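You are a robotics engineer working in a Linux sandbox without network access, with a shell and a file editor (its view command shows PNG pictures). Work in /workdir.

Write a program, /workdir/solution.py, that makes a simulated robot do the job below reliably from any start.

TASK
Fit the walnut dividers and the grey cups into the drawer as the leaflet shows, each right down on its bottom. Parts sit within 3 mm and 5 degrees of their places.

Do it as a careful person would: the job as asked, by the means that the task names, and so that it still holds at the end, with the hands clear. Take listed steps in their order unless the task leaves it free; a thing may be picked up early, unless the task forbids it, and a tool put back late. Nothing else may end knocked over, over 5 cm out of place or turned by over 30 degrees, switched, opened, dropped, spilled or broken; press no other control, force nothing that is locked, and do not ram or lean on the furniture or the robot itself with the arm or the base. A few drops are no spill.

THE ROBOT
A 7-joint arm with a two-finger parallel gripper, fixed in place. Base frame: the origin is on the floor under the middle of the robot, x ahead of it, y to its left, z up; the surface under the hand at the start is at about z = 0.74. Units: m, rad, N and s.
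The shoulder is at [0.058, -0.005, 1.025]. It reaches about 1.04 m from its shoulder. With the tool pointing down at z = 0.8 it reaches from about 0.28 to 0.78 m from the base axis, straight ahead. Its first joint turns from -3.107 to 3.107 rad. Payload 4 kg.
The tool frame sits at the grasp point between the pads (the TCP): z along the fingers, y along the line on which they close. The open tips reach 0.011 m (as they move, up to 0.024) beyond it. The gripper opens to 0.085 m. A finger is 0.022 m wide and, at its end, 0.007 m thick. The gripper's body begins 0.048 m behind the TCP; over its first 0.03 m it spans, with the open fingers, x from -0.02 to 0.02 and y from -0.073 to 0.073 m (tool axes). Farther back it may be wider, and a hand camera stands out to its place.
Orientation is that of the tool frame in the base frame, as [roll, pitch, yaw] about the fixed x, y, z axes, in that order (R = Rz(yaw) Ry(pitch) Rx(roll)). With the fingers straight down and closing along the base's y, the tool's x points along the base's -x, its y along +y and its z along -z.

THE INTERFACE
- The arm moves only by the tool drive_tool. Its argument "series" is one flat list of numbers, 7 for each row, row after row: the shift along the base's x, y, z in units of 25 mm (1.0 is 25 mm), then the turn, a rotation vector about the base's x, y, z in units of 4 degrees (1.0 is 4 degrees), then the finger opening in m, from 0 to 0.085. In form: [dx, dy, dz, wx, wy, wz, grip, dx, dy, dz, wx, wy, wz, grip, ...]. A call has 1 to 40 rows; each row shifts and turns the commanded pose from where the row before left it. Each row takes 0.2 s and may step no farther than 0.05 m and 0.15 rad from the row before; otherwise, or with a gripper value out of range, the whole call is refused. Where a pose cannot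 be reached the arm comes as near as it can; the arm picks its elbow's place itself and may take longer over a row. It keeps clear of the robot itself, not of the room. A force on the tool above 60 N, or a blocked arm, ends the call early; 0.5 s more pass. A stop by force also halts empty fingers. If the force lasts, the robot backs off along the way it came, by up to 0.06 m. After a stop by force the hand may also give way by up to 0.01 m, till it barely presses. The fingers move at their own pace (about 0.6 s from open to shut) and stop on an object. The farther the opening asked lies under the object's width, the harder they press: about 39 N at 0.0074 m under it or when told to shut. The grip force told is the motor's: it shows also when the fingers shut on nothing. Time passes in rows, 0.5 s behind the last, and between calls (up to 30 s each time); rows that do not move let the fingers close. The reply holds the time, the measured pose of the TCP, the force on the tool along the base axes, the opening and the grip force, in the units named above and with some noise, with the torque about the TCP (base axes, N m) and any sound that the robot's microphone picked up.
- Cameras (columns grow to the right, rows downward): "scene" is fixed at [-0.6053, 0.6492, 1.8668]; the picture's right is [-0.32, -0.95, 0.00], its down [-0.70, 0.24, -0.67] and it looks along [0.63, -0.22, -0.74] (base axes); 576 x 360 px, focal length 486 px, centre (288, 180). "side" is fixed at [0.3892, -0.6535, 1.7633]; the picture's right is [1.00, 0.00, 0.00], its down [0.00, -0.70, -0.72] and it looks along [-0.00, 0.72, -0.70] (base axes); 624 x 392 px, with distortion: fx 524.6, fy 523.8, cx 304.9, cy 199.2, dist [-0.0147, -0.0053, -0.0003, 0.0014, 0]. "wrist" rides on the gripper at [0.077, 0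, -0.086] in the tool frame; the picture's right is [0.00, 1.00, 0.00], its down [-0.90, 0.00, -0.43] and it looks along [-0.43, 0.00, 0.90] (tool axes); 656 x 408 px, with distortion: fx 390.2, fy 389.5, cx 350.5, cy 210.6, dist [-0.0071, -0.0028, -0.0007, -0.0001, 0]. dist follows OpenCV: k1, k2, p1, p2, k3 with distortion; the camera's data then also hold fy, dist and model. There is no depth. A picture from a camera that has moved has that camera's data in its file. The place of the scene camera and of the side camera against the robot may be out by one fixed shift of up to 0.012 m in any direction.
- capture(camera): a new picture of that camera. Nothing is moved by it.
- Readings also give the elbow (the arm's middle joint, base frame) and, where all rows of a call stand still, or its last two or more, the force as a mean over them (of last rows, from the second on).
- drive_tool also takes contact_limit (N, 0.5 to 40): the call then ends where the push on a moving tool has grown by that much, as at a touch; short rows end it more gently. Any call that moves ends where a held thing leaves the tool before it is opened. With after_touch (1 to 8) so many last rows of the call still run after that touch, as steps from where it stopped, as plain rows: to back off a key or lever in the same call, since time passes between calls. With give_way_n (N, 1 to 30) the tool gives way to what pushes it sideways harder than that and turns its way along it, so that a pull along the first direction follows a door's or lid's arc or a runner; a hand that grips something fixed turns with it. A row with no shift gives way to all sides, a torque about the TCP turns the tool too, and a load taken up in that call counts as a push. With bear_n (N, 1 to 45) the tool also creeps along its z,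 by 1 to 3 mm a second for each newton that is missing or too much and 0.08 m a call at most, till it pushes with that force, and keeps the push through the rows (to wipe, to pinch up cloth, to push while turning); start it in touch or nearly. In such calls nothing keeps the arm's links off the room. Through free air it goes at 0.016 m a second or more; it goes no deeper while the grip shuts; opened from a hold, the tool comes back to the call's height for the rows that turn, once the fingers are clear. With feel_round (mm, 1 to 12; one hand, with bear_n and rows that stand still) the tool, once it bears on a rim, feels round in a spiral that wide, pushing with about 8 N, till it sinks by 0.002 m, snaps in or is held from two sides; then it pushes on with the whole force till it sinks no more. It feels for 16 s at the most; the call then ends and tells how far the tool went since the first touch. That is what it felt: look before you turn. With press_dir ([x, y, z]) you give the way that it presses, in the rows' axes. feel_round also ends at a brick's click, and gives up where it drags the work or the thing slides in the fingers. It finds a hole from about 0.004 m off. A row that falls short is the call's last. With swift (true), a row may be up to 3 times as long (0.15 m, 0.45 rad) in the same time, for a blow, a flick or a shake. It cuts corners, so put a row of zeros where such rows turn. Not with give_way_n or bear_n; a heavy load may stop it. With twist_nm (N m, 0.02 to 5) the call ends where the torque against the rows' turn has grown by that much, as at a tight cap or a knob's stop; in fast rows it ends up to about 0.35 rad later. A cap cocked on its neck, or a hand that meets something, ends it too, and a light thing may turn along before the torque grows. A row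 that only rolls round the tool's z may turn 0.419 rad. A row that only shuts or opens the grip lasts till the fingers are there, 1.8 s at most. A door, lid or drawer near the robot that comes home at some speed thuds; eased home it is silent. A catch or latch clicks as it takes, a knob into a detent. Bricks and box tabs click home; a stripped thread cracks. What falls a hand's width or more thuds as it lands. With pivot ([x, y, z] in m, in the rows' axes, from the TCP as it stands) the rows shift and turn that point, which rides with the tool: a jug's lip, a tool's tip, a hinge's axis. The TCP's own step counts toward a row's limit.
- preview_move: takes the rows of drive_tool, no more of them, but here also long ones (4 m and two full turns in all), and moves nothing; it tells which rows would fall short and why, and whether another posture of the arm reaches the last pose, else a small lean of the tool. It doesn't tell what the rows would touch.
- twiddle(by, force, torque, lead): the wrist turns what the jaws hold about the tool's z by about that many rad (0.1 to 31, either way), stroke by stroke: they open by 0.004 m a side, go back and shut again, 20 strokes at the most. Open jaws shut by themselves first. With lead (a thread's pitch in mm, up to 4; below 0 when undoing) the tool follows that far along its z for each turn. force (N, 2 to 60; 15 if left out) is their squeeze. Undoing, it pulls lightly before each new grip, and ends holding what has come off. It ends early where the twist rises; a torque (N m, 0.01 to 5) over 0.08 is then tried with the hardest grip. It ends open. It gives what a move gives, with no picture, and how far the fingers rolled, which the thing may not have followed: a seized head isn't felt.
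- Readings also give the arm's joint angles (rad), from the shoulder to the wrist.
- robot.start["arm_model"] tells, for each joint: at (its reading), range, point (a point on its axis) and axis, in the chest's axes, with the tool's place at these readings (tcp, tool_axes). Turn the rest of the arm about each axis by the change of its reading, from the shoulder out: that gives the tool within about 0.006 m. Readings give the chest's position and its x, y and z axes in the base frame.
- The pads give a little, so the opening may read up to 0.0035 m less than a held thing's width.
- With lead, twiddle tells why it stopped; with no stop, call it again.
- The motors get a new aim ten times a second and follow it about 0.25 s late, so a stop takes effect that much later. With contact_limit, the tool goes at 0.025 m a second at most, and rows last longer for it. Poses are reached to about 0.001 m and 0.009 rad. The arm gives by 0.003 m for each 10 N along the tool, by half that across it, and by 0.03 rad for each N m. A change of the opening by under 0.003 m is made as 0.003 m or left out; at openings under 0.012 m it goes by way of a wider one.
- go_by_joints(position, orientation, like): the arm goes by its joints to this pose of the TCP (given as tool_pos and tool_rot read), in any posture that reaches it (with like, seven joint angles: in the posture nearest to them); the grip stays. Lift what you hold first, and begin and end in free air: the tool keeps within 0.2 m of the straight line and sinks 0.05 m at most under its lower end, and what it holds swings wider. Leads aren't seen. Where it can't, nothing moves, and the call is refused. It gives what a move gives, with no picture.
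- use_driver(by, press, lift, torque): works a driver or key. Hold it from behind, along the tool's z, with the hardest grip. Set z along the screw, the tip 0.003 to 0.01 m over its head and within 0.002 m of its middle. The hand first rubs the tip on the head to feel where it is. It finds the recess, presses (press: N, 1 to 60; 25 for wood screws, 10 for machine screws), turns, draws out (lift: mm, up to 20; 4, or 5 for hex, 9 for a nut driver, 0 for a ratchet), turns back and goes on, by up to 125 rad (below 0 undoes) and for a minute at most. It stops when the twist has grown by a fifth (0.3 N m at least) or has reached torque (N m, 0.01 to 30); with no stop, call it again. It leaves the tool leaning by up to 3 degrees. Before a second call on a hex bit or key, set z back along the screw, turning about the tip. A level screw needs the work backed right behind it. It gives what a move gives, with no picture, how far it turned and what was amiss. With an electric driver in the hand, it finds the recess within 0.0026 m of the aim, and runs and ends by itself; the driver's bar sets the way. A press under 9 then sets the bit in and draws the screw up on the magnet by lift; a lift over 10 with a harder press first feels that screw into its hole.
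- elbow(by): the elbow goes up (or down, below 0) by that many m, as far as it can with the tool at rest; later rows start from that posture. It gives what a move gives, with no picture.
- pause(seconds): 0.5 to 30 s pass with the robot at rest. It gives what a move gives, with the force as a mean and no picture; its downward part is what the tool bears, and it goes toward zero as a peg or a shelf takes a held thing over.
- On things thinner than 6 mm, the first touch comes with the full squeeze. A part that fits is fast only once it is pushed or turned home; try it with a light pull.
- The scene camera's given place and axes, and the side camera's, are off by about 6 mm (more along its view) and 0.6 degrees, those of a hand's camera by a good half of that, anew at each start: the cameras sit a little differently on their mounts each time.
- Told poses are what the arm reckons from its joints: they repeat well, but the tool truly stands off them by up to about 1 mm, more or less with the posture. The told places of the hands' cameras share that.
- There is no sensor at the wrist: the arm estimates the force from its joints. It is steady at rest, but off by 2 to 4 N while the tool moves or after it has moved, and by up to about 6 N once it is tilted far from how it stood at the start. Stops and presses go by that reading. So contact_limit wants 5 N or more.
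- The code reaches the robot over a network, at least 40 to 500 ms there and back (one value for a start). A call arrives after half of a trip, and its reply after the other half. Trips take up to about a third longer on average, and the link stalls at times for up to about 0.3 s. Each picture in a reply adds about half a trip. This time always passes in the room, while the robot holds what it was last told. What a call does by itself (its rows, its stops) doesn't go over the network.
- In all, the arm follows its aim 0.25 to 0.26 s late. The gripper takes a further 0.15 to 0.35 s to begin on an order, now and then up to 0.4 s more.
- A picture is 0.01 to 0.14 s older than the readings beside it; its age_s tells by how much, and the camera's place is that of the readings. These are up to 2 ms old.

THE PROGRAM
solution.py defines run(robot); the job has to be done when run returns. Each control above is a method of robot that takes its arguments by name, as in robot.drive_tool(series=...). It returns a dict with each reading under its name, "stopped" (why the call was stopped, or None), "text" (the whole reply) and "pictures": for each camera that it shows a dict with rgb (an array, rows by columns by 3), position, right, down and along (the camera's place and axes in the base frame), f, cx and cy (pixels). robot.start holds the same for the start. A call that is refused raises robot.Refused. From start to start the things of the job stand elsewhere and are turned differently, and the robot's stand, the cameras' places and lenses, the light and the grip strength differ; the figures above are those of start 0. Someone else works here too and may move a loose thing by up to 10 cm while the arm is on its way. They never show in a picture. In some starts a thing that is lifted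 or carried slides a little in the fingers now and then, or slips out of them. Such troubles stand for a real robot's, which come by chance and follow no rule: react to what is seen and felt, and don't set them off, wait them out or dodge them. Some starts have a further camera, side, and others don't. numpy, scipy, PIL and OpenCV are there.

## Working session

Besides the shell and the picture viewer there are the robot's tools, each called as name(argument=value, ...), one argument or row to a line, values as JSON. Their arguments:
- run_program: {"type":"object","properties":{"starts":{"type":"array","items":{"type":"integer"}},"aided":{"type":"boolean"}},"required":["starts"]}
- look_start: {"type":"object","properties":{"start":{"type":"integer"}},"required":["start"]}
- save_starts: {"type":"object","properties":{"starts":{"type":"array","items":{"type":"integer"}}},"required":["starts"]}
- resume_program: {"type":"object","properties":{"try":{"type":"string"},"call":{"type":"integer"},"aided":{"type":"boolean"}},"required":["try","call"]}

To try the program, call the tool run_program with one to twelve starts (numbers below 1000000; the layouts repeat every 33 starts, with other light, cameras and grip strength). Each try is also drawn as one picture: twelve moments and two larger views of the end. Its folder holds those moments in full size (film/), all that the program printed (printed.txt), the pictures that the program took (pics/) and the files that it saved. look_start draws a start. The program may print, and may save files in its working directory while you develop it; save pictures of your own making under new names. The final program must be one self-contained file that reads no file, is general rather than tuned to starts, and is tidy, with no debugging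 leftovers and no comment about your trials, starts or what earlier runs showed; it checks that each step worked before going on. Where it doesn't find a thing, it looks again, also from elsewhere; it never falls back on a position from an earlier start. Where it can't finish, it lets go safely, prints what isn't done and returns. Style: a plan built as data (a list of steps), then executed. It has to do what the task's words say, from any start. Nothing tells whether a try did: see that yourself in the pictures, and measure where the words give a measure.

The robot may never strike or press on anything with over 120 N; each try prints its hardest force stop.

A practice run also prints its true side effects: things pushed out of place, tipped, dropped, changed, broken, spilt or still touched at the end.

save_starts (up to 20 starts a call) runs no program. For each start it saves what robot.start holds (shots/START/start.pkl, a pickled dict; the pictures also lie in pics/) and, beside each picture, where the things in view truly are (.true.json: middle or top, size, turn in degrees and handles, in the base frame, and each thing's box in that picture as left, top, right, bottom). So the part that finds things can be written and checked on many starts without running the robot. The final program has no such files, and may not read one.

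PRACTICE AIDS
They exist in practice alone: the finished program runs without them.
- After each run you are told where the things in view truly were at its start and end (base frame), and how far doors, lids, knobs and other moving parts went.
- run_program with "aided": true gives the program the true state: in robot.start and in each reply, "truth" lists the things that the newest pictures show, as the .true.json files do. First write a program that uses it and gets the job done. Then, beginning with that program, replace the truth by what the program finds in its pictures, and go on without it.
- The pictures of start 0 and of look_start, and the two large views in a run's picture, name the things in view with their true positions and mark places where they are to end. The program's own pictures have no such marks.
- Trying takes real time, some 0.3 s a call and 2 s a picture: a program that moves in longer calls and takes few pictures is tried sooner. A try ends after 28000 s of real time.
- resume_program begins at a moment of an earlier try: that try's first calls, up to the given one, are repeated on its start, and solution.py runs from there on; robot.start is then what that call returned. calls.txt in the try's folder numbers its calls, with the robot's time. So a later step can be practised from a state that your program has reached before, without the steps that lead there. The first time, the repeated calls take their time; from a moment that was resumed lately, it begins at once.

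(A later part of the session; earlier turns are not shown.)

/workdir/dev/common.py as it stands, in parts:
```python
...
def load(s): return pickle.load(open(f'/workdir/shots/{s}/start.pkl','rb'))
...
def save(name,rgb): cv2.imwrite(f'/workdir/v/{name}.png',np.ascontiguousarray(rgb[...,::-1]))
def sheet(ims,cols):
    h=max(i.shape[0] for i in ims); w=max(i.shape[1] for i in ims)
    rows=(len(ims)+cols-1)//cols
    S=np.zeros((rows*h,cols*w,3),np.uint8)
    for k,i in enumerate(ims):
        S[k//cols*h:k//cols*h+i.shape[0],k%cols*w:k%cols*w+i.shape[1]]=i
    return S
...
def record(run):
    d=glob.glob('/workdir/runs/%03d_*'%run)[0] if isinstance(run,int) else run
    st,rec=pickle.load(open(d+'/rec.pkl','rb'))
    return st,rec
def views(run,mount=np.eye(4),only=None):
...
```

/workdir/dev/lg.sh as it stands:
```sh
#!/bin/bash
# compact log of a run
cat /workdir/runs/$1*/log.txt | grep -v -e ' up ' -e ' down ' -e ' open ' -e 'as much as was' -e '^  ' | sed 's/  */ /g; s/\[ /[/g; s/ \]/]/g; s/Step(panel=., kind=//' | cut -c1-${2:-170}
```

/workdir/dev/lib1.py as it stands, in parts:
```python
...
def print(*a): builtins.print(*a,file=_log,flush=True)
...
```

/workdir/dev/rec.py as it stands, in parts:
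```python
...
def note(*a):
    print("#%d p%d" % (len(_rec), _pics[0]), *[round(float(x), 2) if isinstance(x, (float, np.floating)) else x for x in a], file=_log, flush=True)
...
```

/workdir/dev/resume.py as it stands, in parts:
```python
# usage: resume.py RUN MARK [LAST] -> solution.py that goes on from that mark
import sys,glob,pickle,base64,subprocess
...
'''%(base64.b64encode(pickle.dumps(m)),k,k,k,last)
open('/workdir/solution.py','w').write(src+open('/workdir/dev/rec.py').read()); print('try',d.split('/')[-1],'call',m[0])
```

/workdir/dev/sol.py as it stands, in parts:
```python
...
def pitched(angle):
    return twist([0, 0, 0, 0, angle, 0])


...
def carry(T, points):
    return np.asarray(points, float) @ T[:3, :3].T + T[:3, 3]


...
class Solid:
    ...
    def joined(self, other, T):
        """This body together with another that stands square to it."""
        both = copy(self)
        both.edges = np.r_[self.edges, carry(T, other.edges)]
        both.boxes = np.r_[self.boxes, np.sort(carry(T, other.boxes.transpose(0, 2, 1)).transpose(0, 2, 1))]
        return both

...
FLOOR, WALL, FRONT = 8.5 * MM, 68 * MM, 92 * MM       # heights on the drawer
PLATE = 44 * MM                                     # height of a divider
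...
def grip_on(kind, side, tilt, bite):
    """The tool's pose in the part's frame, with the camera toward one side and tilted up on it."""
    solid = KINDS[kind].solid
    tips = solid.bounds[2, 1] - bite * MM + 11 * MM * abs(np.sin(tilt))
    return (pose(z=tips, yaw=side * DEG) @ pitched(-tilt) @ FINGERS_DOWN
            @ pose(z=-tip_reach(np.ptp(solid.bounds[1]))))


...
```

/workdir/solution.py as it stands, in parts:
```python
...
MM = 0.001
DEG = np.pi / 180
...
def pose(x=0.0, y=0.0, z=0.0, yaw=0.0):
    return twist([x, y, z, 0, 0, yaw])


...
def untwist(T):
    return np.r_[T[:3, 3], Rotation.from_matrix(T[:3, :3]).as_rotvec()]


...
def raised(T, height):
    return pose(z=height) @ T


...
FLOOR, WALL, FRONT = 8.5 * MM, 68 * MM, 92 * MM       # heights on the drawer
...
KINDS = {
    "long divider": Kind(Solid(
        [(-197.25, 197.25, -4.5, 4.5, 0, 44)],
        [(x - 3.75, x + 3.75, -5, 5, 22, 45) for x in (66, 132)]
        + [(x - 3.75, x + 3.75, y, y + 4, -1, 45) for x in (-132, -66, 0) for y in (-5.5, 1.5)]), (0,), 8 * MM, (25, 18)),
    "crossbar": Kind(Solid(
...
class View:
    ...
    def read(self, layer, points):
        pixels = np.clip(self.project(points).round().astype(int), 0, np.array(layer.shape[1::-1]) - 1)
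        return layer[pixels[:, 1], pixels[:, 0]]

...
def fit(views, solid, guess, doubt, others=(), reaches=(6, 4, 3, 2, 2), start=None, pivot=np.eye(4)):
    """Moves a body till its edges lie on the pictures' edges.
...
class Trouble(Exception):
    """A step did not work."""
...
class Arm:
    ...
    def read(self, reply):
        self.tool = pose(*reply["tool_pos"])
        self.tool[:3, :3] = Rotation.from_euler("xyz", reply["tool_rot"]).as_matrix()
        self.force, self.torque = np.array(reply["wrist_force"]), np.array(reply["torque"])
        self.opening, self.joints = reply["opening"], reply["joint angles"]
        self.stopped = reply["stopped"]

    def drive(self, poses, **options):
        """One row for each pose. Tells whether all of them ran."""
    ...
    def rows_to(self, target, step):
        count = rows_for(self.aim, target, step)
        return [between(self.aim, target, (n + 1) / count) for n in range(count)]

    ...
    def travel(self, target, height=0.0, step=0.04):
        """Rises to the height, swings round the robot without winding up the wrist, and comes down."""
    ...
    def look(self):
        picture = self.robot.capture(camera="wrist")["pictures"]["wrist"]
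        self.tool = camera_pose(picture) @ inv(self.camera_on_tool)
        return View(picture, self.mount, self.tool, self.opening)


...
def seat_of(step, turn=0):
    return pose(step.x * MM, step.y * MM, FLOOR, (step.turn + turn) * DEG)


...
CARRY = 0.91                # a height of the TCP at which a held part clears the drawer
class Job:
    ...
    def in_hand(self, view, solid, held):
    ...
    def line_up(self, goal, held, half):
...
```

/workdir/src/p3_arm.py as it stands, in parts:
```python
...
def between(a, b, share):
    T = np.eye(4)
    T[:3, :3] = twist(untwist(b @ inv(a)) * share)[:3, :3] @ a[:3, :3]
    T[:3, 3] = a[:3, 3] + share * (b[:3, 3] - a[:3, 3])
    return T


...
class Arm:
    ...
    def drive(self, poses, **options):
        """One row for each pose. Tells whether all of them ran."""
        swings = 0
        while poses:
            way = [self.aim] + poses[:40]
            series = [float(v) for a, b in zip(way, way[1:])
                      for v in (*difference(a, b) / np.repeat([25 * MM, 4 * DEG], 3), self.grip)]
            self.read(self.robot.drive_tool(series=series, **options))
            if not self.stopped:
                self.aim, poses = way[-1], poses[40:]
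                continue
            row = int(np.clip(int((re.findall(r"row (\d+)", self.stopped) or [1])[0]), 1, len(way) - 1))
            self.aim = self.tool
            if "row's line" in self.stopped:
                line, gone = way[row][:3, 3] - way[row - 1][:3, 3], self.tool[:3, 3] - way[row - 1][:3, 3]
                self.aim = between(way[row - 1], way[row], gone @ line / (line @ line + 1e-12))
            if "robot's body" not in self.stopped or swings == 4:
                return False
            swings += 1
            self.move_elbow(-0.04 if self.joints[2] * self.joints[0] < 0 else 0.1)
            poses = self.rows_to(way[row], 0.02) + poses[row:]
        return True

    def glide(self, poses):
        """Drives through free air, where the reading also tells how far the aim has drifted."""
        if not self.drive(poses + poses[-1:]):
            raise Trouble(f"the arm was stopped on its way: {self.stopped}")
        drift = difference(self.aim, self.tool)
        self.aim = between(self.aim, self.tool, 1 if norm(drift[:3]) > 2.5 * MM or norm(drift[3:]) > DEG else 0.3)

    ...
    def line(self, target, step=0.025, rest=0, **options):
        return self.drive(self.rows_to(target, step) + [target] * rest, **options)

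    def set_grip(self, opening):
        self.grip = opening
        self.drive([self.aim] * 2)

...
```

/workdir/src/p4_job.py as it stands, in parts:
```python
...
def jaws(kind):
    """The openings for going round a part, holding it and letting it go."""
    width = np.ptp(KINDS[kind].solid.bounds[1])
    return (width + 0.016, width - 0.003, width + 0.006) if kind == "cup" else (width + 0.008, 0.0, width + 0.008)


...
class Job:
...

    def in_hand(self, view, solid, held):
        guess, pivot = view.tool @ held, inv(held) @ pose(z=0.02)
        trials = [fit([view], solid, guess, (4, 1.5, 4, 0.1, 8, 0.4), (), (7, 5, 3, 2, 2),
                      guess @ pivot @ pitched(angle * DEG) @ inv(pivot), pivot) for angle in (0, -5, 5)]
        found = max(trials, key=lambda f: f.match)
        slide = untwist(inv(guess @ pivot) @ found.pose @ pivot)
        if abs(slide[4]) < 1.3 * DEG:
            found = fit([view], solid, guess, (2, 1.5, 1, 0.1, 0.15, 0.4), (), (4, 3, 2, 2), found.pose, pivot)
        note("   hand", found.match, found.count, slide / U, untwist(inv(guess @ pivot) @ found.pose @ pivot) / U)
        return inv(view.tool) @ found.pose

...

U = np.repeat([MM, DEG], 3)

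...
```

View /workdir/v/a.png

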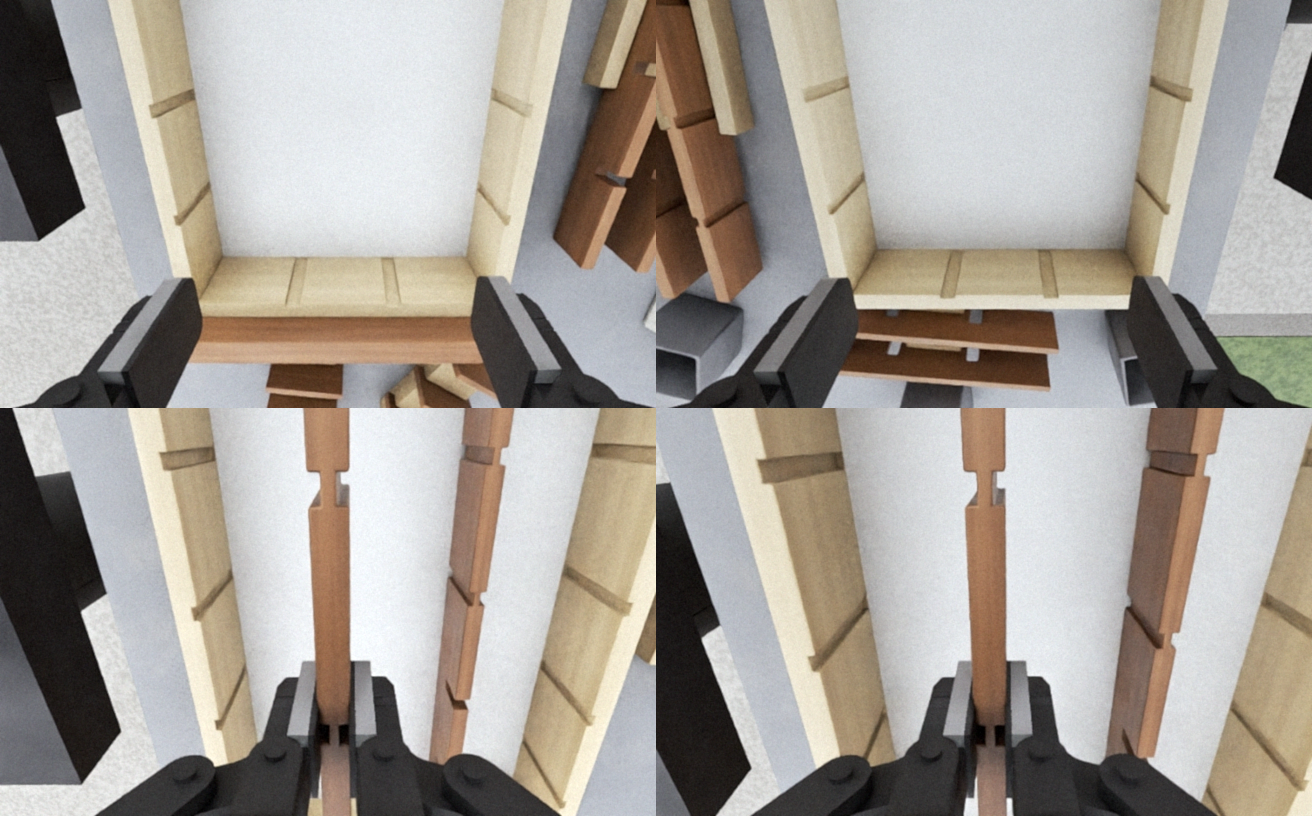

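```bash
cd /workdir/dev; python3 - <<'E'
s=open('resume.py').read()
s=s.replace("open('/workdir/solution.py','w').write(src+open('/workdir/dev/rec.py').read())","open('/workdir/solution.py','w').write(src+''.join(open('/workdir/dev/'+f).read() for f in sys.argv[4:]+['rec.py']))")
open('resume.py','w').write(s)
E
cat > x1.py <<'E'

def _insert(self, step, held, turn):
    arm, solid = self.arm, KINDS[step.kind].solid
    seat = seat_of(step, turn); half = solid.bounds[0, 1]
    over = lambda height: raised(self.drawer @ seat, height - FLOOR)
    hover = WALL + 8 * MM
    arm.travel(over(hover + half * DEG) @ inv(held), CARRY)
    view = arm.look()
    held = self.in_hand(view, solid, held)
    there = fit([view], self.filled, self.drawer, (2, 2, 0.5, 0.05, 0.05, 0.3), [(solid, arm.tool @ held)], pivot=pose(*seat[:2, 3], WALL))
    self.drawer = there.pose
    error = lambda: untwist(inv(over(0)) @ arm.tool @ held) / U
    for dx, dy in [(0, 4), (0, 0), (0, -1), (0, 1), (-1, 0), (1, 0), (0, -4), (3, 0)]:
        top = self.line_up(over(hover) @ pose(dx * MM, dy * MM), held, half)
        note("OFFSET", dx, dy)
        for h in (70, 68, 67, 66, 65, 64, 63, 62, 60, 58):
            ok = arm.drive(arm.rows_to(raised(top, h * MM - hover), 0.003) + [raised(top, h * MM - hover)] * 2)
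            note(" h", h, error().round(1), arm.force, arm.torque, arm.opening / MM)
            if not ok or error()[2] - h > 2.5: break
        arm.drive(arm.rows_to(top, 0.004) + [top])
        self.in_hand(arm.look(), solid, held)
    raise Trouble("end")
Job.insert = _insert
E
python3 resume.py 016 1 2 x1.py
```

```text
try 016_start4 call 46
```

resume_program(
  try="016_start4",
  call=46,
)

```text
start 4: the program crashed; ended at 247 s after 106 calls; force stops 0; side effects: tidy long1 is still touched; picture: runs/017_start4/film.png
truly, at the start (base frame, m): long divider middle [0.601, 0.073, 0.77], turned -95.0 degrees; long divider middle [0.641, 0.07, 0.77], turned -95.0 degrees; notched crossbar middle [0.475, 0.348, 0.77], turned -96.0 degrees; notched crossbar middle [0.47, 0.307, 0.77], turned -96.0 degrees; short divider middle [0.381, -0.248, 0.77], turned -98.0 degrees; short divider middle [0.374, -0.293, 0.77], turned -98.0 degrees; short divider middle [0.368, -0.337, 0.77], turned -98.0 degrees; short divider middle [0.534, -0.247, 0.77], turned -125.0 degrees; short divider middle [0.508, -0.283, 0.77], turned -125.0 degrees; short divider middle [0.481, -0.32, 0.77], turned -125.0 degrees; square cup middle [0.29, 0.34, 0.769], turned 12.0 degrees; square cup middle [0.475, 0.419, 0.769], turned 97.0 degrees; square cup middle [0.683, 0.335, 0.769], turned 71.0 degrees; grooved drawer middle [0.415, 0.045, 0.786], turned -90.0 degrees; wide slotted block middle [0.508, -0.283, 0.751], turned -125.0 degrees; wide slotted block middle [0.374, -0.293, 0.751], turned -98.0 degrees
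truly, at the end (base frame, m): long divider middle [0.45, 0.055, 0.771], turned -90.0 degrees; long divider middle [0.38, 0.052, 0.838], turned -90.0 degrees; notched crossbar middle [0.475, 0.348, 0.77], turned -96.0 degrees; notched crossbar middle [0.47, 0.307, 0.77], turned -96.0 degrees; short divider middle [0.381, -0.248, 0.77], turned -98.0 degrees; short divider middle [0.374, -0.293, 0.77], turned -98.0 degrees; short divider middle [0.368, -0.337, 0.77], turned -98.0 degrees; short divider middle [0.534, -0.247, 0.77], turned -125.0 degrees; short divider middle [0.508, -0.283, 0.77], turned -125.0 degrees; short divider middle [0.481, -0.32, 0.77], turned -125.0 degrees; square cup middle [0.29, 0.34, 0.769], turned 12.0 degrees; square cup middle [0.475, 0.419, 0.769], turned 97.0 degrees; square cup middle [0.683, 0.335, 0.769], turned 71.0 degrees; grooved drawer middle [0.415, 0.045, 0.786], turned -90.0 degrees; long slotted block middle [0.619, 0.071, 0.751], turned -4.0 degrees; narrow slotted block middle [0.473, 0.327, 0.751], turned -96.0 degrees
Traceback (most recent call last):
  File "solution.py", line 932, in run
    try: _run(_Recorder(robot))
         ~~~~^^^^^^^^^^^^^^^^^^
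  File "solution.py", line 883, in run
    job.insert(step, *job.pick(step))
    ~~~~~~~~~~^^^^^^^^^^^^^^^^^^^^^^^
  File "solution.py", line 907, in _insert
    raise Trouble("end")
<run_path>.Trouble: end
```

```bash
cd /workdir/dev; ./lg.sh 017 130 | grep -v -e settle -e ' h 70' | cut -d' ' -f3-
```

```text
MARK 1 call 46 t []
'long divider', x=0, y=-34.5, turn=0) tilt 0.09 roll 78.65 seen 0.94 361 [-0.38 -0.95 -0.24 -0.09 0.04 0.03] [0.17 0.89 -0.5
shut 8.7 [0.17 0.25 -0.38 -0.04 -0.08 0.09] [1.5 0.8 1.5] 30.0
hand 0.88 170 [0.35 -0.24 0.33 0.09 0.47 0.05] [0.13 -0.25 0.29 0.06 0.04 0.03]
OFFSET 0 4
h 68 [0.1 3.8 67.8 -0.2 0.2 0.] [1. -0.3 -0.3] [-0.09 0.28 -0.11] 8.7
h 67 [0.1 4. 67. -0.2 0.1 0.] [1.1 0. 0.5] [-0.12 0.19 -0.02] 8.7
h 66 [0.4 4. 66.9 -0.2 -0. 0.] [0.8 -0.1 3.4] [-0.14 0.19 -0.02] 8.7
h 65 [0.4 4. 66.9 -0.2 -0. 0.] [0.9 -0.3 3.5] [-0.15 0.19 -0.03] 8.7
h 64 [0.7 4.1 66.7 -0.2 -0. 0.] [0.2 -0.6 6.] [-0.17 0.14 -0.04] 8.7
hand 0.86 214 [0.15 -0.01 0.3 0.08 0.07 0.04] [0.13 -0.01 0.24 0.08 0.01 0.04]
OFFSET 0 0
h 68 [0. 0.2 68.4 0. -0.3 0.] [-0.7 0.5 -0.7] [-0.07 0.05 -0.01] 8.7
h 67 [0. 0.3 67.1 0. -0.3 0.] [-0.6 0.9 -0.4] [-0.01 -0.05 -0.04] 8.7
h 66 [-0.1 -0. 66.4 0. -0.3 0.] [-0.4 1.3 -0.9] [-0.02 -0.04 -0.1] 8.7
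h 65 [-0.1 0.1 65. 0. -0.3 0.] [0.4 0.2 -0.8] [0.06 0.18 -0.03] 8.7
h 64 [0. 0.1 64.2 0. -0.3 0.] [0.3 0.3 -0.5] [0.09 -0.01 0.07] 8.7
h 63 [-0.1 -0. 63.3 0. -0.3 0.] [0.5 -0.6 -1.2] [0.05 0.01 -0.01] 8.7
h 62 [-0.2 0.1 62.3 0. -0.3 0.] [0.6 -0.2 -0.3] [0.07 0. 0.02] 8.7
h 60 [-0.5 0.1 60.3 0.3 0.3 0.] [1.1 -0.5 -1.3] [0. 0.17 0.16] 8.7
h 58 [-0.2 -0.2 57.9 0.2 0.3 0.] [0.2 -0.5 -0.9] [0.08 0.05 0.11] 8.7
hand 0.89 215 [0.15 0.02 0.03 0.08 -0.57 0.03] [0.31 0.02 0.05 0.1 -0.2 0.05]
OFFSET 0 -1
h 68 [-0.4 -0.6 68.2 0.2 0.3 0.] [0.7 0.5 -0.5] [0.04 0.05 0.05] 8.7
h 67 [-0.4 -0.6 67. 0.2 0.3 0.] [0.4 0.6 -0.7] [-0.05 0.07 0.] 8.7
h 66 [-0.3 -0.5 65.8 0.2 0.3 -0.1] [1.2 1. -0.3] [-0.09 0.22 -0.04] 8.7
h 65 [-0.3 -0.4 65.8 0.2 0.3 -0.1] [1. 0.8 -0.2] [-0.11 0.17 0.] 8.7
h 64 [-0.6 -0.5 64.6 0.2 0.3 -0.1] [1.4 1.1 0.3] [-0.16 0.21 0.] 8.7
h 63 [-0.5 -0.3 63.3 0.2 0.3 -0.1] [0.3 1.1 0.2] [-0.16 0.04 0.] 8.7
h 62 [-0.3 -0.4 62.1 0.4 0.3 0.] [1. 0.4 -0.1] [-0.08 0.04 0.06] 8.7
h 60 [-0.2 -0.3 61.2 0.2 -0.1 -0.1] [2.6 0.2 1.5] [-0.03 -0.08 0.1] 8.7
h 58 [0.2 -0.4 59.5 0.1 -0.2 -0.1] [2.7 2.4 1.9] [-0.22 0. -0.03] 8.7
hand 0.96 214 [0.19 0.02 0.04 0.02 -1.38 0.18] [0.19 0.02 0.04 0.02 -1.38 0.18]
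OFFSET 0 1
h 68 [-0.2 1.1 67.9 -0.1 -0. 0.] [0.6 1.5 -0.6] [-0.14 0.26 -0.04] 8.7
h 67 [-0.1 1. 66.9 -0.1 -0. 0.] [0.1 1.3 -0.1] [-0.07 0.16 0.] 8.7
h 66 [-0.1 1.1 66.5 -0.1 -0. 0.] [-0.1 1.4 -0.3] [-0.1 0.13 -0.01] 8.7
h 65 [-0.2 0.9 64.9 -0.1 -0. 0.] [0.3 1.6 -1.] [-0.14 0.11 0.01] 8.7
h 64 [0. 1. 63.8 -0.1 -0. 0.] [0.4 0.7 -0.7] [-0.09 0.27 -0.06] 8.7
h 63 [0. 1.1 63.4 -0.1 -0. 0.] [0.4 0.7 -0.8] [-0.08 0.29 -0.06] 8.7
h 62 [-0.4 0.9 61.8 -0.1 -0. 0.] [-0.1 1.4 -1.2] [-0.17 0.11 -0.06] 8.7
h 60 [-0.1 1.1 60.2 -0.1 -0.1 0.] [-1.1 1.1 -0.3] [-0.17 0. -0.06] 8.7
h 58 [0.1 0.9 58.1 -0.1 -0.3 0.] [-1.2 1.7 0.] [-0.17 -0.01 0.] 8.7
hand 0.89 168 [0.15 0.01 0.15 0.06 -1.57 -0.09] [0.15 0.01 0.15 0.06 -1.57 -0.09]
OFFSET -1 0
h 68 [-1.5 -0.1 68.2 -0.1 -0. 0.] [1.2 0.6 0.] [-0.01 0.29 -0.02] 8.7
h 67 [-1.8 -0.2 66.7 -0.1 -0. -0.1] [1.3 0.5 0.3] [-0.09 0.25 -0.11] 8.7
h 66 [-1.5 -0.1 65.7 -0.1 -0. -0.1] [1. 0.3 -0.1] [-0.13 0.23 0.04] 8.7
h 65 [-1.4 0. 65.5 -0.1 -0. 0.] [0.9 0.4 -0.1] [-0.14 0.24 0.05] 8.7
h 64 [-1.3 -0.1 64.1 -0.1 -0. -0.1] [0.9 0.4 0.1] [-0.15 0.26 -0.06] 8.7
h 63 [-1.5 -0.2 62.7 -0.1 -0. -0.1] [0.9 0. 0.1] [0.05 0.31 0.] 8.7
h 62 [-1.3 -0.1 61.4 -0.1 -0. -0.1] [1.3 0.7 0.1] [-0.12 0.19 -0.03] 8.7
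h 60 [-1.6 0.1 59.9 -0.1 -0. 0.] [0.9 0.8 0.4] [-0.13 0.26 0.01] 8.7
h 58 [-1.1 -0.2 58. -0.1 -0. 0.] [1.5 0.5 -1.1] [-0.05 0.47 -0.05] 8.7
hand 0.9 211 [0.25 0.02 -0.11 0.03 -1.37 0.13] [0.25 0.02 -0.11 0.03 -1.37 0.13]
OFFSET 1 0
h 68 [0.9 -0.1 68.2 -0.1 -0. 0.] [0.4 1. 0.1] [-0.18 0.27 0.02] 8.7
h 67 [1.1 0. 66.9 -0.1 -0. 0.] [0.4 1.3 0.] [-0.25 0.21 0.09] 8.7
h 66 [1.2 0.1 65.5 -0.1 -0. 0.] [0. 1.2 -0.1] [-0.18 0.06 0.] 8.7
h 65 [0.9 -0.1 65. -0.1 -0. 0.] [0.2 1.2 -1.1] [-0.15 0.09 -0.07] 8.7
h 64 [0.7 0.2 63.8 -0.1 -0. 0.] [0.6 1.5 -0.9] [-0.22 0.19 -0.05] 8.7
h 63 [1.2 0. 62.6 -0.1 -0. 0.] [0.5 1.5 -0.9] [-0.22 0.06 0.04] 8.7
h 62 [1.2 0.1 62.5 -0.1 -0. 0.] [0.5 1.5 -1.] [-0.21 0.08 0.04] 8.7
h 60 [1.2 0.2 59.9 -0.1 -0.1 0.] [0.9 1.9 -0.1] [-0.24 0.12 0.12] 8.7
h 58 [0.9 0.3 57.8 -0. -0.2 0.] [-0.1 1.8 0.5] [-0.25 0.02 0.15] 8.7
hand 0.94 207 [0.33 0.03 0.05 0.05 -1.91 0.1] [0.33 0.03 0.05 0.05 -1.91 0.1]
OFFSET 0 -4
h 68 [1.1 -4.4 67.8 -0.1 -0. -0.2] [0.5 -1.6 1.3] [-0.05 0.17 -0.09] 8.7
h 67 [1. -4.2 66.8 -0. -0. -0.1] [0.9 -2.5 1.5] [-0.14 0.22 -0.01] 8.7
h 66 [1. -4.6 66.4 -0. -0. -0.1] [1. -2. 1.7] [-0.19 0.18 -0.01] 8.7
h 65 [0.9 -4.6 66.4 -0.2 -0. -0.1] [0.1 -2.2 4.6] [-0.22 0.23 0.] 8.7
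h 64 [1. -4.6 66.4 -0.2 -0.1 -0.1] [-0.5 -2.3 7.3] [-0.24 0.26 -0.02] 8.7
h 63 [1. -4.5 66.4 -0.2 -0.1 -0.1] [-1. -2.5 10.1] [-0.26 0.26 -0.04] 8.7
hand 0.91 212 [0.07 -0.03 0.2 0.08 0.01 0.09] [0.06 -0.03 0.2 0.08 -0.01 0.09]
OFFSET 3 0
h 68 [3.1 -0. 67.9 -0. -0. 0.] [0.1 2.3 -0.2] [-0.33 0. -0.01] 8.7
h 67 [3.2 -0.2 66.7 -0. -0. 0.] [0. 1.3 0.] [-0.28 0. 0.] 8.7
h 66 [2.7 -0.2 66.1 -0. -0. 0.] [0.8 1.3 -0.7] [-0.25 0.07 -0.11] 8.7
h 65 [2.6 -0.4 65. -0. -0.3 0.] [0.6 0.8 -0.2] [-0.16 0.04 -0.05] 8.7
h 64 [2.6 -0.3 64.1 0.1 0.3 -0.1] [0.5 0.7 -0.4] [-0.23 -0.01 0.] 8.7
h 63 [2.4 -0.2 62.9 0.1 0.3 0.] [0.2 0.6 0.1] [-0.22 0.08 -0.04] 8.7
h 62 [2.8 -0.4 61.9 0.1 0.3 0.] [0.1 -0.1 0.2] [-0.12 0.07 -0.06] 8.7
h 60 [2.8 -0. 59.8 0.1 0.3 0.] [-0.4 0.2 0.8] [-0.11 -0.01 0.03] 8.7
h 58 [3.4 -0.3 57.7 0.1 0.1 0.] [0.3 1.5 0.3] [-0.28 0.18 0.02] 8.7
hand 0.9 168 [0.27 -0.03 0.62 0.01 -2.55 0.] [0.27 -0.03 0.62 0.01 -2.55 0.]
Traceback (most recent call last):


real 226.74 cpu 2.37
```

```bash
cd /workdir/dev; cat > t12.py <<'E'
from common import *
from sol import *
import pickle
m=pickle.load(open('/workdir/runs/017_start4/marks.pkl','rb'))[0]
st,rec=record(17)
vs=views(17,m[2]['mount'])
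cam=m[2]['camera_on_tool']
for v in vs: v.tool=v.told@inv(cam)
solid=KINDS['long divider'].solid
for side in (0,180):
    h=inv(grip_on('long divider',side,0,25)); f=fit([vs[1]],solid,vs[1].tool@h,(2,1.5,1,.1,.15,.4),(),(5,4,3,2,2),None,inv(h)@pose(z=.02)); print(side,f.match)
    if side==0 or f.match>best: best=f.match; held=inv(vs[1].tool)@f.pose
for pz in (0.02,):
  pivot=inv(held)@pose(z=pz)
  for v in vs[1:]:
    g=v.tool@held; out=[]
    for doubt in [(4,1.5,4,.1,8,.4),(.15,.5,.5,.1,8,.4)]:
        f=max([fit([v],solid,g,doubt,(),(7,5,3,2,2),g@pivot@pitched(a*DEG)@inv(pivot),pivot) for a in (0,-4,4)],key=lambda f:f.match)
        out+=[round(f.match,2),untwist(inv(g@pivot)@f.pose@pivot)/U]
    print(*out)
a=[cv2.resize(vs[i].rgb[0:330,270:400],None,fx=1,fy=1) for i in range(1,10)]
save('a',np.hstack(a))
E
python3 t12.py
```

```text
0 0.7866248275369716
180 0.8700275217075865
0.91 [ 0.26  0.   -0.04  0.07  0.48  0.04] 0.91 [0.14 0.   0.01 0.08 0.28 0.03]
0.85 [ 0.16 -0.01  0.27  0.08  0.09  0.05] 0.86 [ 0.06 -0.    0.1   0.08 -0.15  0.04]
0.89 [ 0.17  0.02  0.01  0.08 -0.55  0.04] 0.86 [ 0.06  0.02  0.03  0.08 -0.76  0.03]
0.96 [ 0.21  0.01 -0.02  0.02 -1.37  0.19] 0.91 [ 0.06  0.01  0.01  0.01 -1.67  0.18]
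0.88 [ 0.27 -0.    0.06  0.09 -1.35 -0.03] 0.88 [ 0.03 -0.03  0.14  0.03 -1.84 -0.07]
0.91 [ 0.27  0.   -0.15  0.02 -1.35  0.14] 0.88 [ 0.14 -0.01 -0.11  0.02 -1.59  0.14]
0.93 [ 0.36  0.03  0.03  0.04 -1.86  0.1 ] 0.92 [ 0.13  0.04 -0.    0.03 -2.33  0.08]
0.89 [ 0.07 -0.06  0.16  0.07 -0.    0.12] 0.88 [ 0.01 -0.06  0.15  0.07 -0.12  0.12]
0.91 [ 0.28 -0.02  0.61 -0.   -2.55 -0.01] 0.9 [ 0.18 -0.03  0.57 -0.01 -2.78 -0.02]
```

View /workdir/v/a.png

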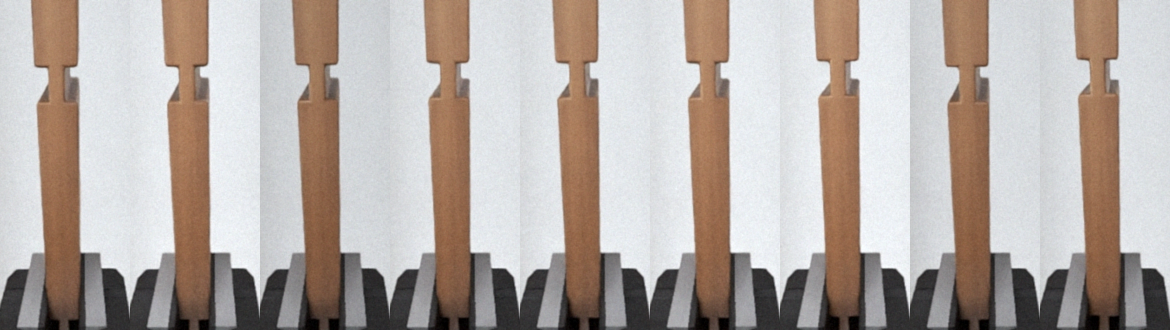

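```bash
cd /workdir/dev; cat > t12.py <<'E'
from common import *
from sol import *
import pickle
solid=KINDS['long divider'].solid
for run,idx in [(16,(16,17)),(16,(19,20,21,22,23)),(15,(16,17)),(15,(19,20))]:
  m=pickle.load(open('/workdir/runs/%03d_start4/marks.pkl'%run,'rb'))[0]
  vs=[v for v in views(run,m[2]['mount'],only=idx) if v]
  cam=m[2]['camera_on_tool']
  for v in vs: v.tool=v.told@inv(cam)
  h=inv(grip_on('long divider',180,0,25)); f=fit([vs[0]],solid,vs[0].tool@h,(2,1.5,1,.1,.15,.4),(),(5,4,3,2,2),None,inv(h)@pose(z=.02))
  held=inv(vs[0].tool)@f.pose
  pivot=inv(held)@pose(z=.02); print(run,idx)
  for v in vs:
    g=v.tool@held; out=[]
    for doubt in [(4,1.5,4,.1,8,.4),(.05,.5,.3,.1,8,.4)]:
        f=max([fit([v],solid,g,doubt,(),(7,5,3,2,2),g@pivot@pitched(a*DEG)@inv(pivot),pivot) for a in (0,-4,4)],key=lambda f:f.match)
        out+=[round(f.match,2),untwist(inv(g@pivot)@f.pose@pivot)/U]
    print(*out, (carry(inv(m[1]['drawer'])@f.pose,[[-.197,0,0],[.197,0,0]])/MM).ravel())
E
python3 t12.py
```

```text
16 (16, 17)
0.86 [ 0.18 -0.   -0.03  0.05  0.38  0.02] 0.85 [ 0.01 -0.    0.01  0.04  0.07  0.  ] [-196.34   33.95   79.37  197.65   32.98   77.03]
0.84 [-0.11  0.03 -0.3  -0.06 -1.4  -0.19] 0.84 [-0.01  0.02 -0.18 -0.05 -1.16 -0.17] [-196.05   34.78    5.72  197.91   34.99   11.52]
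16 (19, 20, 21, 22, 23)
0.87 [ 0.21 -0.   -0.03  0.07  0.42  0.03] 0.85 [ 0.02 -0.   -0.01  0.06  0.05  0.02] [-197.23  -35.37   78.6   196.76  -35.27   77.11]
0.92 [-0.13  0.03  0.04  0.04 -0.3   0.16] 0.93 [-0.01  0.03  0.01  0.04 -0.09  0.17] [-195.44  -32.26  102.42  198.55  -34.77  103.45]
0.82 [-0.4  -0.   -0.23  0.11 -0.79 -0.16] 0.89 [-0.06  0.01 -0.28  0.15 -0.11 -0.12] [-195.09  -33.65  102.64  198.91  -33.81  103.81]
0.86 [-0.64 -0.   -0.18  0.13 -0.38 -0.13] 0.85 [-0.05 -0.01 -0.25  0.18  0.7  -0.08] [-195.32  -33.15  104.81  198.64  -36.48  100.38]
0.89 [-0.91  0.06 -0.37  0.01 -2.37  0.12] 0.88 [-0.05  0.06 -0.33 -0.04 -0.57  0.24] [-195.69  -33.31   60.01  198.3   -35.76   60.74]
15 (16, 17)
0.87 [ 0.18  0.   -0.05  0.06  0.33  0.02] 0.86 [ 0.01 -0.   -0.01  0.06  0.03  0.01] [-195.22   33.15   78.94  198.77   33.62   76.95]
0.84 [ 0.2   0.12 -0.65  0.05 -0.88 -0.08] 0.83 [-0.    0.07 -0.07  0.05 -0.05 -0.04] [-196.38   34.14    8.99  197.62   34.35    7.95]
15 (19, 20)
0.87 [ 0.25 -0.    0.06  0.06  0.52  0.05] 0.81 [ 0.01 -0.01  0.02  0.03  0.05  0.01] [-196.62  -35.05   79.22  197.38  -35.05   78.11]
0.88 [-0.12 -0.02 -0.41 -0.04 -1.32 -0.02] 0.9 [-0.01 -0.03 -0.21 -0.04 -1.02 -0.01] [-196.02  -34.04    5.15  197.91  -34.17   12.44]
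```

```bash
cd /workdir/dev; python3 - <<'E'
p='/workdir/src/p3_arm.py'; s=open(p).read()
s=s.replace('''gone @ line / (line @ line + 1e-12))
''','''np.clip(gone @ line / (line @ line + 1e-12), 0, 1))
                self.aim[2, 3] = self.tool[2, 3]
''')
open(p,'w').write(s)
p='/workdir/src/p4_job.py'; s=open(p).read()
i=s.index('    def in_hand('); j=s.index('U = np.repeat')
s=s[:i]+'''    def in_hand(self, view, solid, held, slide):
        guess, pivot = view.tool @ held, inv(held) @ pose(z=0.02)
        trials = [fit([view], solid, guess, (slide, 1, slide, 0.1, 8, 0.4), (), (7, 5, 3, 2, 2),
                      guess @ pivot @ pitched(angle * DEG) @ inv(pivot), pivot) for angle in (0, -4, 4, -8, 8)]
        found = max(trials, key=lambda f: f.match)
        note("   hand", found.match, found.count, untwist(inv(guess @ pivot) @ found.pose @ pivot) / U)
        return inv(view.tool) @ found.pose

    def line_up(self, goal, held, half):
        arm = self.arm
        target = goal @ inv(held)
        about = lambda angle: pose(*target[:3, 3], angle) @ pose(*-target[:3, 3]) @ target
        arm.glide(arm.rows_to(target, 0.015))
        for n in range(4):
            off = untwist(inv(goal) @ arm.tool @ held)
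            note("   settle", off / U)
            skewed = abs(off[5]) * half > 0.6 * MM
            if not skewed and norm(off[:2]) < 0.7 * MM:
                break
            arm.aim = between(arm.aim, arm.tool, 0.3)
            arm.glide([about((-1) ** n * 2 * DEG)] * int(skewed) + [target])

    def insert(self, step, held, turn):
        arm, solid = self.arm, KINDS[step.kind].solid
        seat = seat_of(step, turn)
        half = solid.bounds[0, 1]
        catches = {"long divider": [WALL], "crossbar": [WALL, FLOOR + PLATE / 2]}.get(
            step.kind, [WALL, FLOOR + PLATE] if step.y or step.kind == "cup" else [FLOOR + PLATE])
        over = lambda height: raised(self.drawer @ seat, height - FLOOR)
        ends = lambda: carry(inv(self.drawer) @ arm.tool @ held, [(-half, 0, 0), (half, 0, 0)])[:, 2]
        error = lambda: untwist(inv(over(0)) @ arm.tool @ held) / U

        def look(slide):
            nonlocal held
            view = arm.look()
            held = self.in_hand(view, solid, held, slide)
            there = fit([view], self.filled, self.drawer, (2, 2, 0.5, 0.05, 0.05, 0.3), [(solid, arm.tool @ held)], pivot=pose(*seat[:2, 3], WALL))
            note("   drawer", there.match, there.count, untwist(inv(self.drawer @ seat) @ there.pose @ seat) / U, "ends", ends() / MM)
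            self.drawer = there.pose

        margin, depth = 2.5 * MM + half * DEG, 3 * MM + half * 3 * DEG
        arm.travel(over(FRONT + margin) @ inv(held), CARRY)
        look(3)
        base = np.zeros(2)
        for level in catches + [FLOOR]:
            blocked = 0
            for attempt, (away, across) in enumerate(OFFSETS):
                shift = base + np.array([-blocked * away, across]) * MM
                at = lambda height, x=0, y=0, yaw=0: over(height) @ pose(shift[0] + x, shift[1] + y, 0, yaw) @ inv(held)
                if level == catches[0]:
                    self.line_up(at(level + margin) @ held, held, half)
                start = min(level + margin, ends().mean())
                rows = arm.rows_to(at(start), 5 * MM)
                if level == FLOOR:
                    rows += [at(h) for h in np.arange(start, FLOOR - 3.5 * MM, -1.5 * MM)]
                else:
                    rows += [at(h) for h in np.linspace(start, level - 3 * MM, 5)[1:]]
                    count = int((depth - 3 * MM) / MM)
                    rows += [at(level - (4 + n) * MM, yaw=(1, 0, -1, 0)[n % 4] * DEG * (count > 3)) for n in range(count)] + [at(level - depth)]
                ok = arm.drive(rows, contact_limit=7)
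                note("  push", level / MM, attempt, shift / MM, ok, error(), arm.force)
                if ends().mean() > max(level - depth, FLOOR) + 1.8 * MM:
                    height = ends().mean() - 2.5 * MM
                    ring = [(1, 0), (1, 1), (0, 1), (-1, 1), (-1, 0), (-1, -1), (0, -1), (1, -1), (0, 0), (-1, 1), (-1, -1), (0, 0), (1, 1), (0, 0)]
                    arm.drive([at(height)] + [at(height, x * 1.5 * MM, y * 1.5 * MM) for x, y in ring])
                    note("  rub", height / MM, error(), arm.force)
                    if ends().mean() < height + 1 * MM:
                        ok = arm.line(at(max(level - depth, FLOOR - 3 * MM)), 1.5 * MM, contact_limit=7)
                        note("  push on", ok, error(), arm.force)
                if level == FLOOR and ends().mean() < FLOOR + 1.5 * MM:
                    break
                look(0.5)
                if level > FLOOR and ends().max() < level - depth / 2 - 0.5 * MM:
                    break
                tilt = np.diff(ends())[0]
                blocked = np.sign(tilt) * (abs(tilt) > depth / 2)
                lift = level + margin - ends().min() if level > FLOOR else 4 * MM
                arm.line(raised(arm.aim, lift if level == catches[0] else min(lift, 6 * MM)), 0.006)
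            else:
                raise Trouble("not in")
            base = shift
        arm.set_grip(jaws(step.kind)[2])
        note("   open", error(), arm.force)
        arm.line(raised(arm.aim, 0.05))
        self.filled = self.filled.joined(solid, seat)


OFFSETS = [(0, 0), (0.8, 0), (0.3, 1), (0.3, -1), (0, 0), (1, 1), (1, -1), (0.5, 1.7), (0.5, -1.7)]
'''+s[j:]
open(p,'w').write(s)
E
python3 resume.py 016 1
```

```text
try 016_start4 call 46
```

resume_program(
  try="016_start4",
  call=46,
)

```text
start 4: the program crashed; ended at 227 s after 69 calls; force stops 0; side effects: tidy bar1 is still touched; picture: runs/018_start4/film.png
truly, at the start (base frame, m): long divider middle [0.601, 0.073, 0.77], turned -95.0 degrees; long divider middle [0.641, 0.07, 0.77], turned -95.0 degrees; notched crossbar middle [0.475, 0.348, 0.77], turned -96.0 degrees; notched crossbar middle [0.47, 0.307, 0.77], turned -96.0 degrees; short divider middle [0.381, -0.248, 0.77], turned -98.0 degrees; short divider middle [0.374, -0.293, 0.77], turned -98.0 degrees; short divider middle [0.368, -0.337, 0.77], turned -98.0 degrees; short divider middle [0.534, -0.247, 0.77], turned -125.0 degrees; short divider middle [0.508, -0.283, 0.77], turned -125.0 degrees; short divider middle [0.481, -0.32, 0.77], turned -125.0 degrees; square cup middle [0.29, 0.34, 0.769], turned 12.0 degrees; square cup middle [0.475, 0.419, 0.769], turned 97.0 degrees; square cup middle [0.683, 0.335, 0.769], turned 71.0 degrees; grooved drawer middle [0.415, 0.045, 0.786], turned -90.0 degrees; wide slotted block middle [0.508, -0.283, 0.751], turned -125.0 degrees; wide slotted block middle [0.374, -0.293, 0.751], turned -98.0 degrees
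truly, at the end (base frame, m): long divider middle [0.45, 0.054, 0.771], turned -90.0 degrees; long divider middle [0.381, 0.055, 0.771], turned -90.0 degrees; notched crossbar middle [0.475, 0.348, 0.77], turned -96.0 degrees; notched crossbar middle [0.415, -0.078, 0.812], turned -90.0 degrees; short divider middle [0.381, -0.248, 0.77], turned -98.0 degrees; short divider middle [0.374, -0.293, 0.77], turned -98.0 degrees; short divider middle [0.368, -0.337, 0.77], turned -98.0 degrees; short divider middle [0.534, -0.247, 0.77], turned -125.0 degrees; short divider middle [0.508, -0.283, 0.77], turned -125.0 degrees; short divider middle [0.481, -0.32, 0.77], turned -125.0 degrees; square cup middle [0.29, 0.34, 0.769], turned 12.0 degrees; square cup middle [0.475, 0.419, 0.769], turned 97.0 degrees; square cup middle [0.683, 0.335, 0.769], turned 71.0 degrees; grooved drawer middle [0.415, 0.045, 0.786], turned -90.0 degrees; wide slotted block middle [0.374, -0.293, 0.751], turned -98.0 degrees; wide slotted block middle [0.508, -0.283, 0.751], turned -125.0 degrees
Traceback (most recent call last):
  File "solution.py", line 925, in run
    try: _run(_Recorder(robot))
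         ~~~~^^^^^^^^^^^^^^^^^^
  File "solution.py", line 899, in run
    job.insert(step, *job.pick(step))
    ~~~~~~~~~~^^^^^^^^^^^^^^^^^^^^^^^
  File "solution.py", line 867, in insert
    raise Trouble("not in")
<run_path>.Trouble: not in
```

```bash
cd /workdir/dev; ./lg.sh 018 150 | cut -d' ' -f2-
```

```text
p0 MARK 1 call 46 t []
p1 'long divider', x=0, y=-34.5, turn=0) tilt 0.09 roll 78.65 seen 0.94 363 [-0.46 -0.82 -0.21 -0.12 0.04 0.11] [0.17 0.9 -0.54 0.75 0.41 1.57 0.97
p1 shut 8.7 [0.01 -0.02 -0.21 -0.03 0.01 0.12] [1.3 1.1 1.3] 29.8
p2 hand 0.93 215 [0.15 -0.24 0.46 0.1 0.46 0.08]
p2 drawer 0.87 1005 [0.13 -0.29 0.35 0.05 0.04 0.] ends [98.56 96.29]
p2 settle [-0.5 -0.93 0.06 -0.03 0.3 0.05]
p2 settle [0.49 0.74 0.06 0.2 -0.22 -0.06]
p2 settle [0.49 0.74 0.16 0.2 -0.22 -0.06]
p2 settle [-1. 0.17 -0.24 -0.03 0.3 -0.06]
p2 push 68.0 0 [0. 0.] True [-0.34 0.36 55.31 -0.21 -0.28 0.22] [0.2 1.7 0.9]
p3 hand 0.93 149 [0.04 0.02 0.14 -0.06 -2.03 0.21]
p3 drawer 0.79 930 [0.02 0.44 -0.21 -0.01 -0.04 0.03] ends [46.78 62.97]
p3 settle [0.27 0.06 0.74 0.16 -0.38 0.09]
p3 push 68.0 1 [-0.8 0.] True [-0.71 0.13 54.98 -0.03 0.08 0.15] [0.4 1.1 -0.9]
p4 hand 0.86 150 [-0.17 0.04 -0.17 -0.06 -0.29 0.06]
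p4 drawer 0.78 919 [0.03 -0.04 0.12 0.02 -0.01 -0.] ends [54.44 55.81]
p4 push 8.5 0 [-0.8 0.] False [-0.32 0.33 8.52 0.01 -0.2 0.03] [-0.4 0.9 1.3]
p4 MARK 2 call 68 t 137.7
p5 'crossbar', x=132, y=0, turn=90) tilt 0.39 roll -42.73 seen 0.86 155 [-0.07 0.96 -0.04 0.09 -0.02 -0.15] [0.47 0.67 -0.21 1.34 0.15 1.15 -0.8]
p5 shut 6.1 [-0.26 -0.04 -0.18 -0.05 0.23 -0.07] [1.3 0.4 2.8] 28.6
p6 hand 0.88 98 [0.1 -0.31 1.19 -0.06 -2.19 -0.13]
p6 drawer 0.87 1409 [-0.44 -0.16 -0.15 -0.01 -0.02 0.04] ends [99.01 90.63]
p6 settle [-0.14 0.27 0.4 0.29 0. 0.08]
p6 push 68.0 0 [0. 0.] True [0.56 0.05 59.77 0.23 0.06 0.08] [-0.3 1.7 1.7]
p7 hand 0.91 106 [0.07 -0.01 0.22 -0.02 -0.07 0.06]
p7 drawer 0.88 1271 [-0.15 0.06 0.03 0.05 0.02 -0.01] ends [59.66 59.25]
p7 push 30.5 0 [0. 0.] False [-0.39 0.16 46.71 0.05 0.27 0.02] [0.7 0.7 1.9]
p7 rub 44.21 [-0.39 0.16 46.51 0.05 0.27 0.02] [-2.6 1.5 7.2]
p8 hand 0.92 105 [0.05 -0.12 0.23 -0.04 5.18 0.08]
p8 drawer 0.88 1198 [0.17 -0.12 0.04 -0.01 0.01 -0.] ends [37.64 54.91]
p8 push 30.5 1 [-0.8 0.] True [1.94 0.42 30.65 -0.16 -0.61 0.11] [-2.6 3.5 18.6]
p8 rub 28.15 [1.89 0.42 30.35 -0.15 -0.56 0.16] [0.2 3. 5.3]
p9 hand 0.84 111 [-0.02 -0.22 -0.08 -0.06 14.22 0.32]
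p9 drawer 0.8 1026 [-0.05 -0.21 -0.11 0.01 0.04 0.03] ends [5.58 56.94]
p9 push 30.5 2 [-0.3 1.] False [-0.47 1.09 33.61 -0.01 -0.31 0.03] [0.6 0.6 -0.6]
p9 rub 31.11 [-0.55 1.17 33.42 0.1 -0.2 -0.01] [-2.5 1.7 4.1]
p10 hand 0.76 115 [-0.08 -0.1 -0.04 -0.03 1.25 0.04]
p10 drawer 0.86 1182 [-0.17 0.46 -0.05 0.02 0.05 -0.05] ends [31.02 35.98]
p10 push 30.5 3 [-0.3 -1.] False [-0.74 0.04 33.38 0.09 -0.18 -0.02] [-1. 3.6 1.]
p10 rub 30.88 [-0.82 0.25 32.89 0.08 -0.06 -0.13] [-2.6 5.3 4.3]
p11 hand 0.76 114 [-0.12 -0.09 -0.06 -0.02 3.43 0.17]
p11 drawer 0.85 1179 [0.02 -0.01 0.03 0.03 0.03 -0.06] ends [27.21 39.33]
p11 push 30.5 4 [0. 0.] False [-0.82 0.07 33.68 0.07 -0.02 -0.01] [-3.7 2.7 0.]
p11 rub 31.18 [-0.81 0.39 32.68 0.07 -0.02 -0.18] [-4.1 2.3 5.3]
p12 hand 0.8 113 [-0.12 -0.22 -0.09 -0.03 0.64 0.19]
p12 drawer 0.83 1182 [-0.22 -0.29 -0.24 0.02 0.02 -0.03] ends [31.75 33.84]
p12 push 30.5 5 [0. 1.] False [-0.54 0.94 33.27 -0.15 -0.51 0.] [-2.1 0.5 1.4]
p12 rub 30.77 [-0.73 1.12 32.92 0.05 -0.1 -0.2] [-3.3 2.1 4.9]
p13 hand 0.73 113 [-0.04 0.13 -0.05 -0.02 0.15 -0.14]
p13 drawer 0.82 1199 [0.2 0.09 0.27 -0.06 -0. 0.03] ends [32.7 33.54]
p13 push 30.5 6 [0. -1.] False [-0.89 0.87 32.82 0.15 -0.26 0.02] [-1.1 2.7 0.6]
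p13 rub 30.32 [-1.05 0.68 32.55 0.14 -0.03 -0.1] [-3.6 3.5 5.2]
p14 hand 0.8 115 [-0.06 -0.25 -0.09 0.02 0.89 0.28]
p14 drawer 0.81 1202 [-0.13 0.03 -0.02 -0.02 -0.03 0.03] ends [31.14 34.39]
p14 push 30.5 7 [0. 1.7] False [-0.59 0.76 32.84 -0.14 -0.43 -0.09] [-1.7 0.8 0.9]
p14 rub 30.34 [-0.77 0.85 32.71 -0.14 0.09 -0.03] [-3.9 0.2 5.5]
p15 hand 0.68 103 [-0.08 0.46 -0.05 0.14 0.12 -0.09]
p15 drawer 0.82 1200 [0.07 0.04 0.02 0.04 -0. -0.] ends [32.83 32.84]
p15 push 30.5 8 [0. -1.7] False [-0.83 0.5 32.77 0.19 -0.02 0.02] [-0.7 3.1 0.6]
p15 rub 30.27 [-0.92 0.42 32.69 0.24 0.09 0.11] [-3.1 6.2 5.6]
p16 hand 0.62 97 [-0.07 0.14 -0.08 0.05 -0.21 -0.13]
p16 drawer 0.79 1210 [0.05 -0.03 -0. -0.03 0.01 0.01] ends [33.44 32.28]
p16 Traceback (most recent call last):
not in

p16 real 245.98 cpu 4.46
```

```bash
cd /workdir/dev; python3 - <<'E'
from common import *
vs=views(18,only=[6,7,8,9,10,16])
save('a',cv2.resize(sheet([v.rgb for v in vs if v],3),None,fx=.8,fy=.8,interpolation=cv2.INTER_AREA))
st,rec=record(18)
for i,(n,k,r) in enumerate(rec):
    if 29<i<42 and 'tool_pos' in r: print(i,n,k.get('contact_limit'),len(k.get('series',[]))//7,r['t'],r['tool_pos'],r['tool_rot'],r['wrist_force'],r['opening'],(r['stopped'] or '')[:18])
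E
```

```text
30 drive_tool None 3 157.2 [0.4132, -0.0778, 0.8564] [-3.135, -0.035, 0.0] [-0.8, 0.5, 0.6] 0.0061 
31 drive_tool 7 11 160.2 [0.4139, -0.078, 0.8435] [-3.136, -0.034, 0.0] [-0.3, 1.7, 1.7] 0.0061 
33 drive_tool 7 15 162.6 [0.4129, -0.0778, 0.8307] [-3.138, -0.031, 0.0] [0.7, 0.7, 1.9] 0.0061 stopped in row 5: 
34 drive_tool None 15 166.4 [0.4129, -0.0778, 0.8305] [-3.138, -0.031, 0.0] [-2.6, 1.5, 7.2] 0.0061 
36 drive_tool None 1 168.1 [0.4129, -0.0778, 0.8303] [-3.138, -0.031, 0.0] [-4.0, 2.1, 14.0] 0.0061 
37 drive_tool 7 12 171.3 [0.4165, -0.0776, 0.8149] [3.142, 0.044, 0.003] [-2.6, 3.5, 18.6] 0.0061 
38 drive_tool None 15 175.2 [0.4165, -0.0776, 0.8146] [-3.141, 0.045, 0.004] [0.2, 3.0, 5.3] 0.0061 
40 drive_tool None 2 177.0 [0.4161, -0.0776, 0.818] [-3.14, 0.043, 0.004] [2.1, 2.3, -3.0] 0.0061 
41 drive_tool 7 12 178.9 [0.4192, -0.0775, 0.8168] [-3.136, 0.298, 0.009] [0.6, 0.6, -0.6] 0.0061 stopped in row 6: 
```

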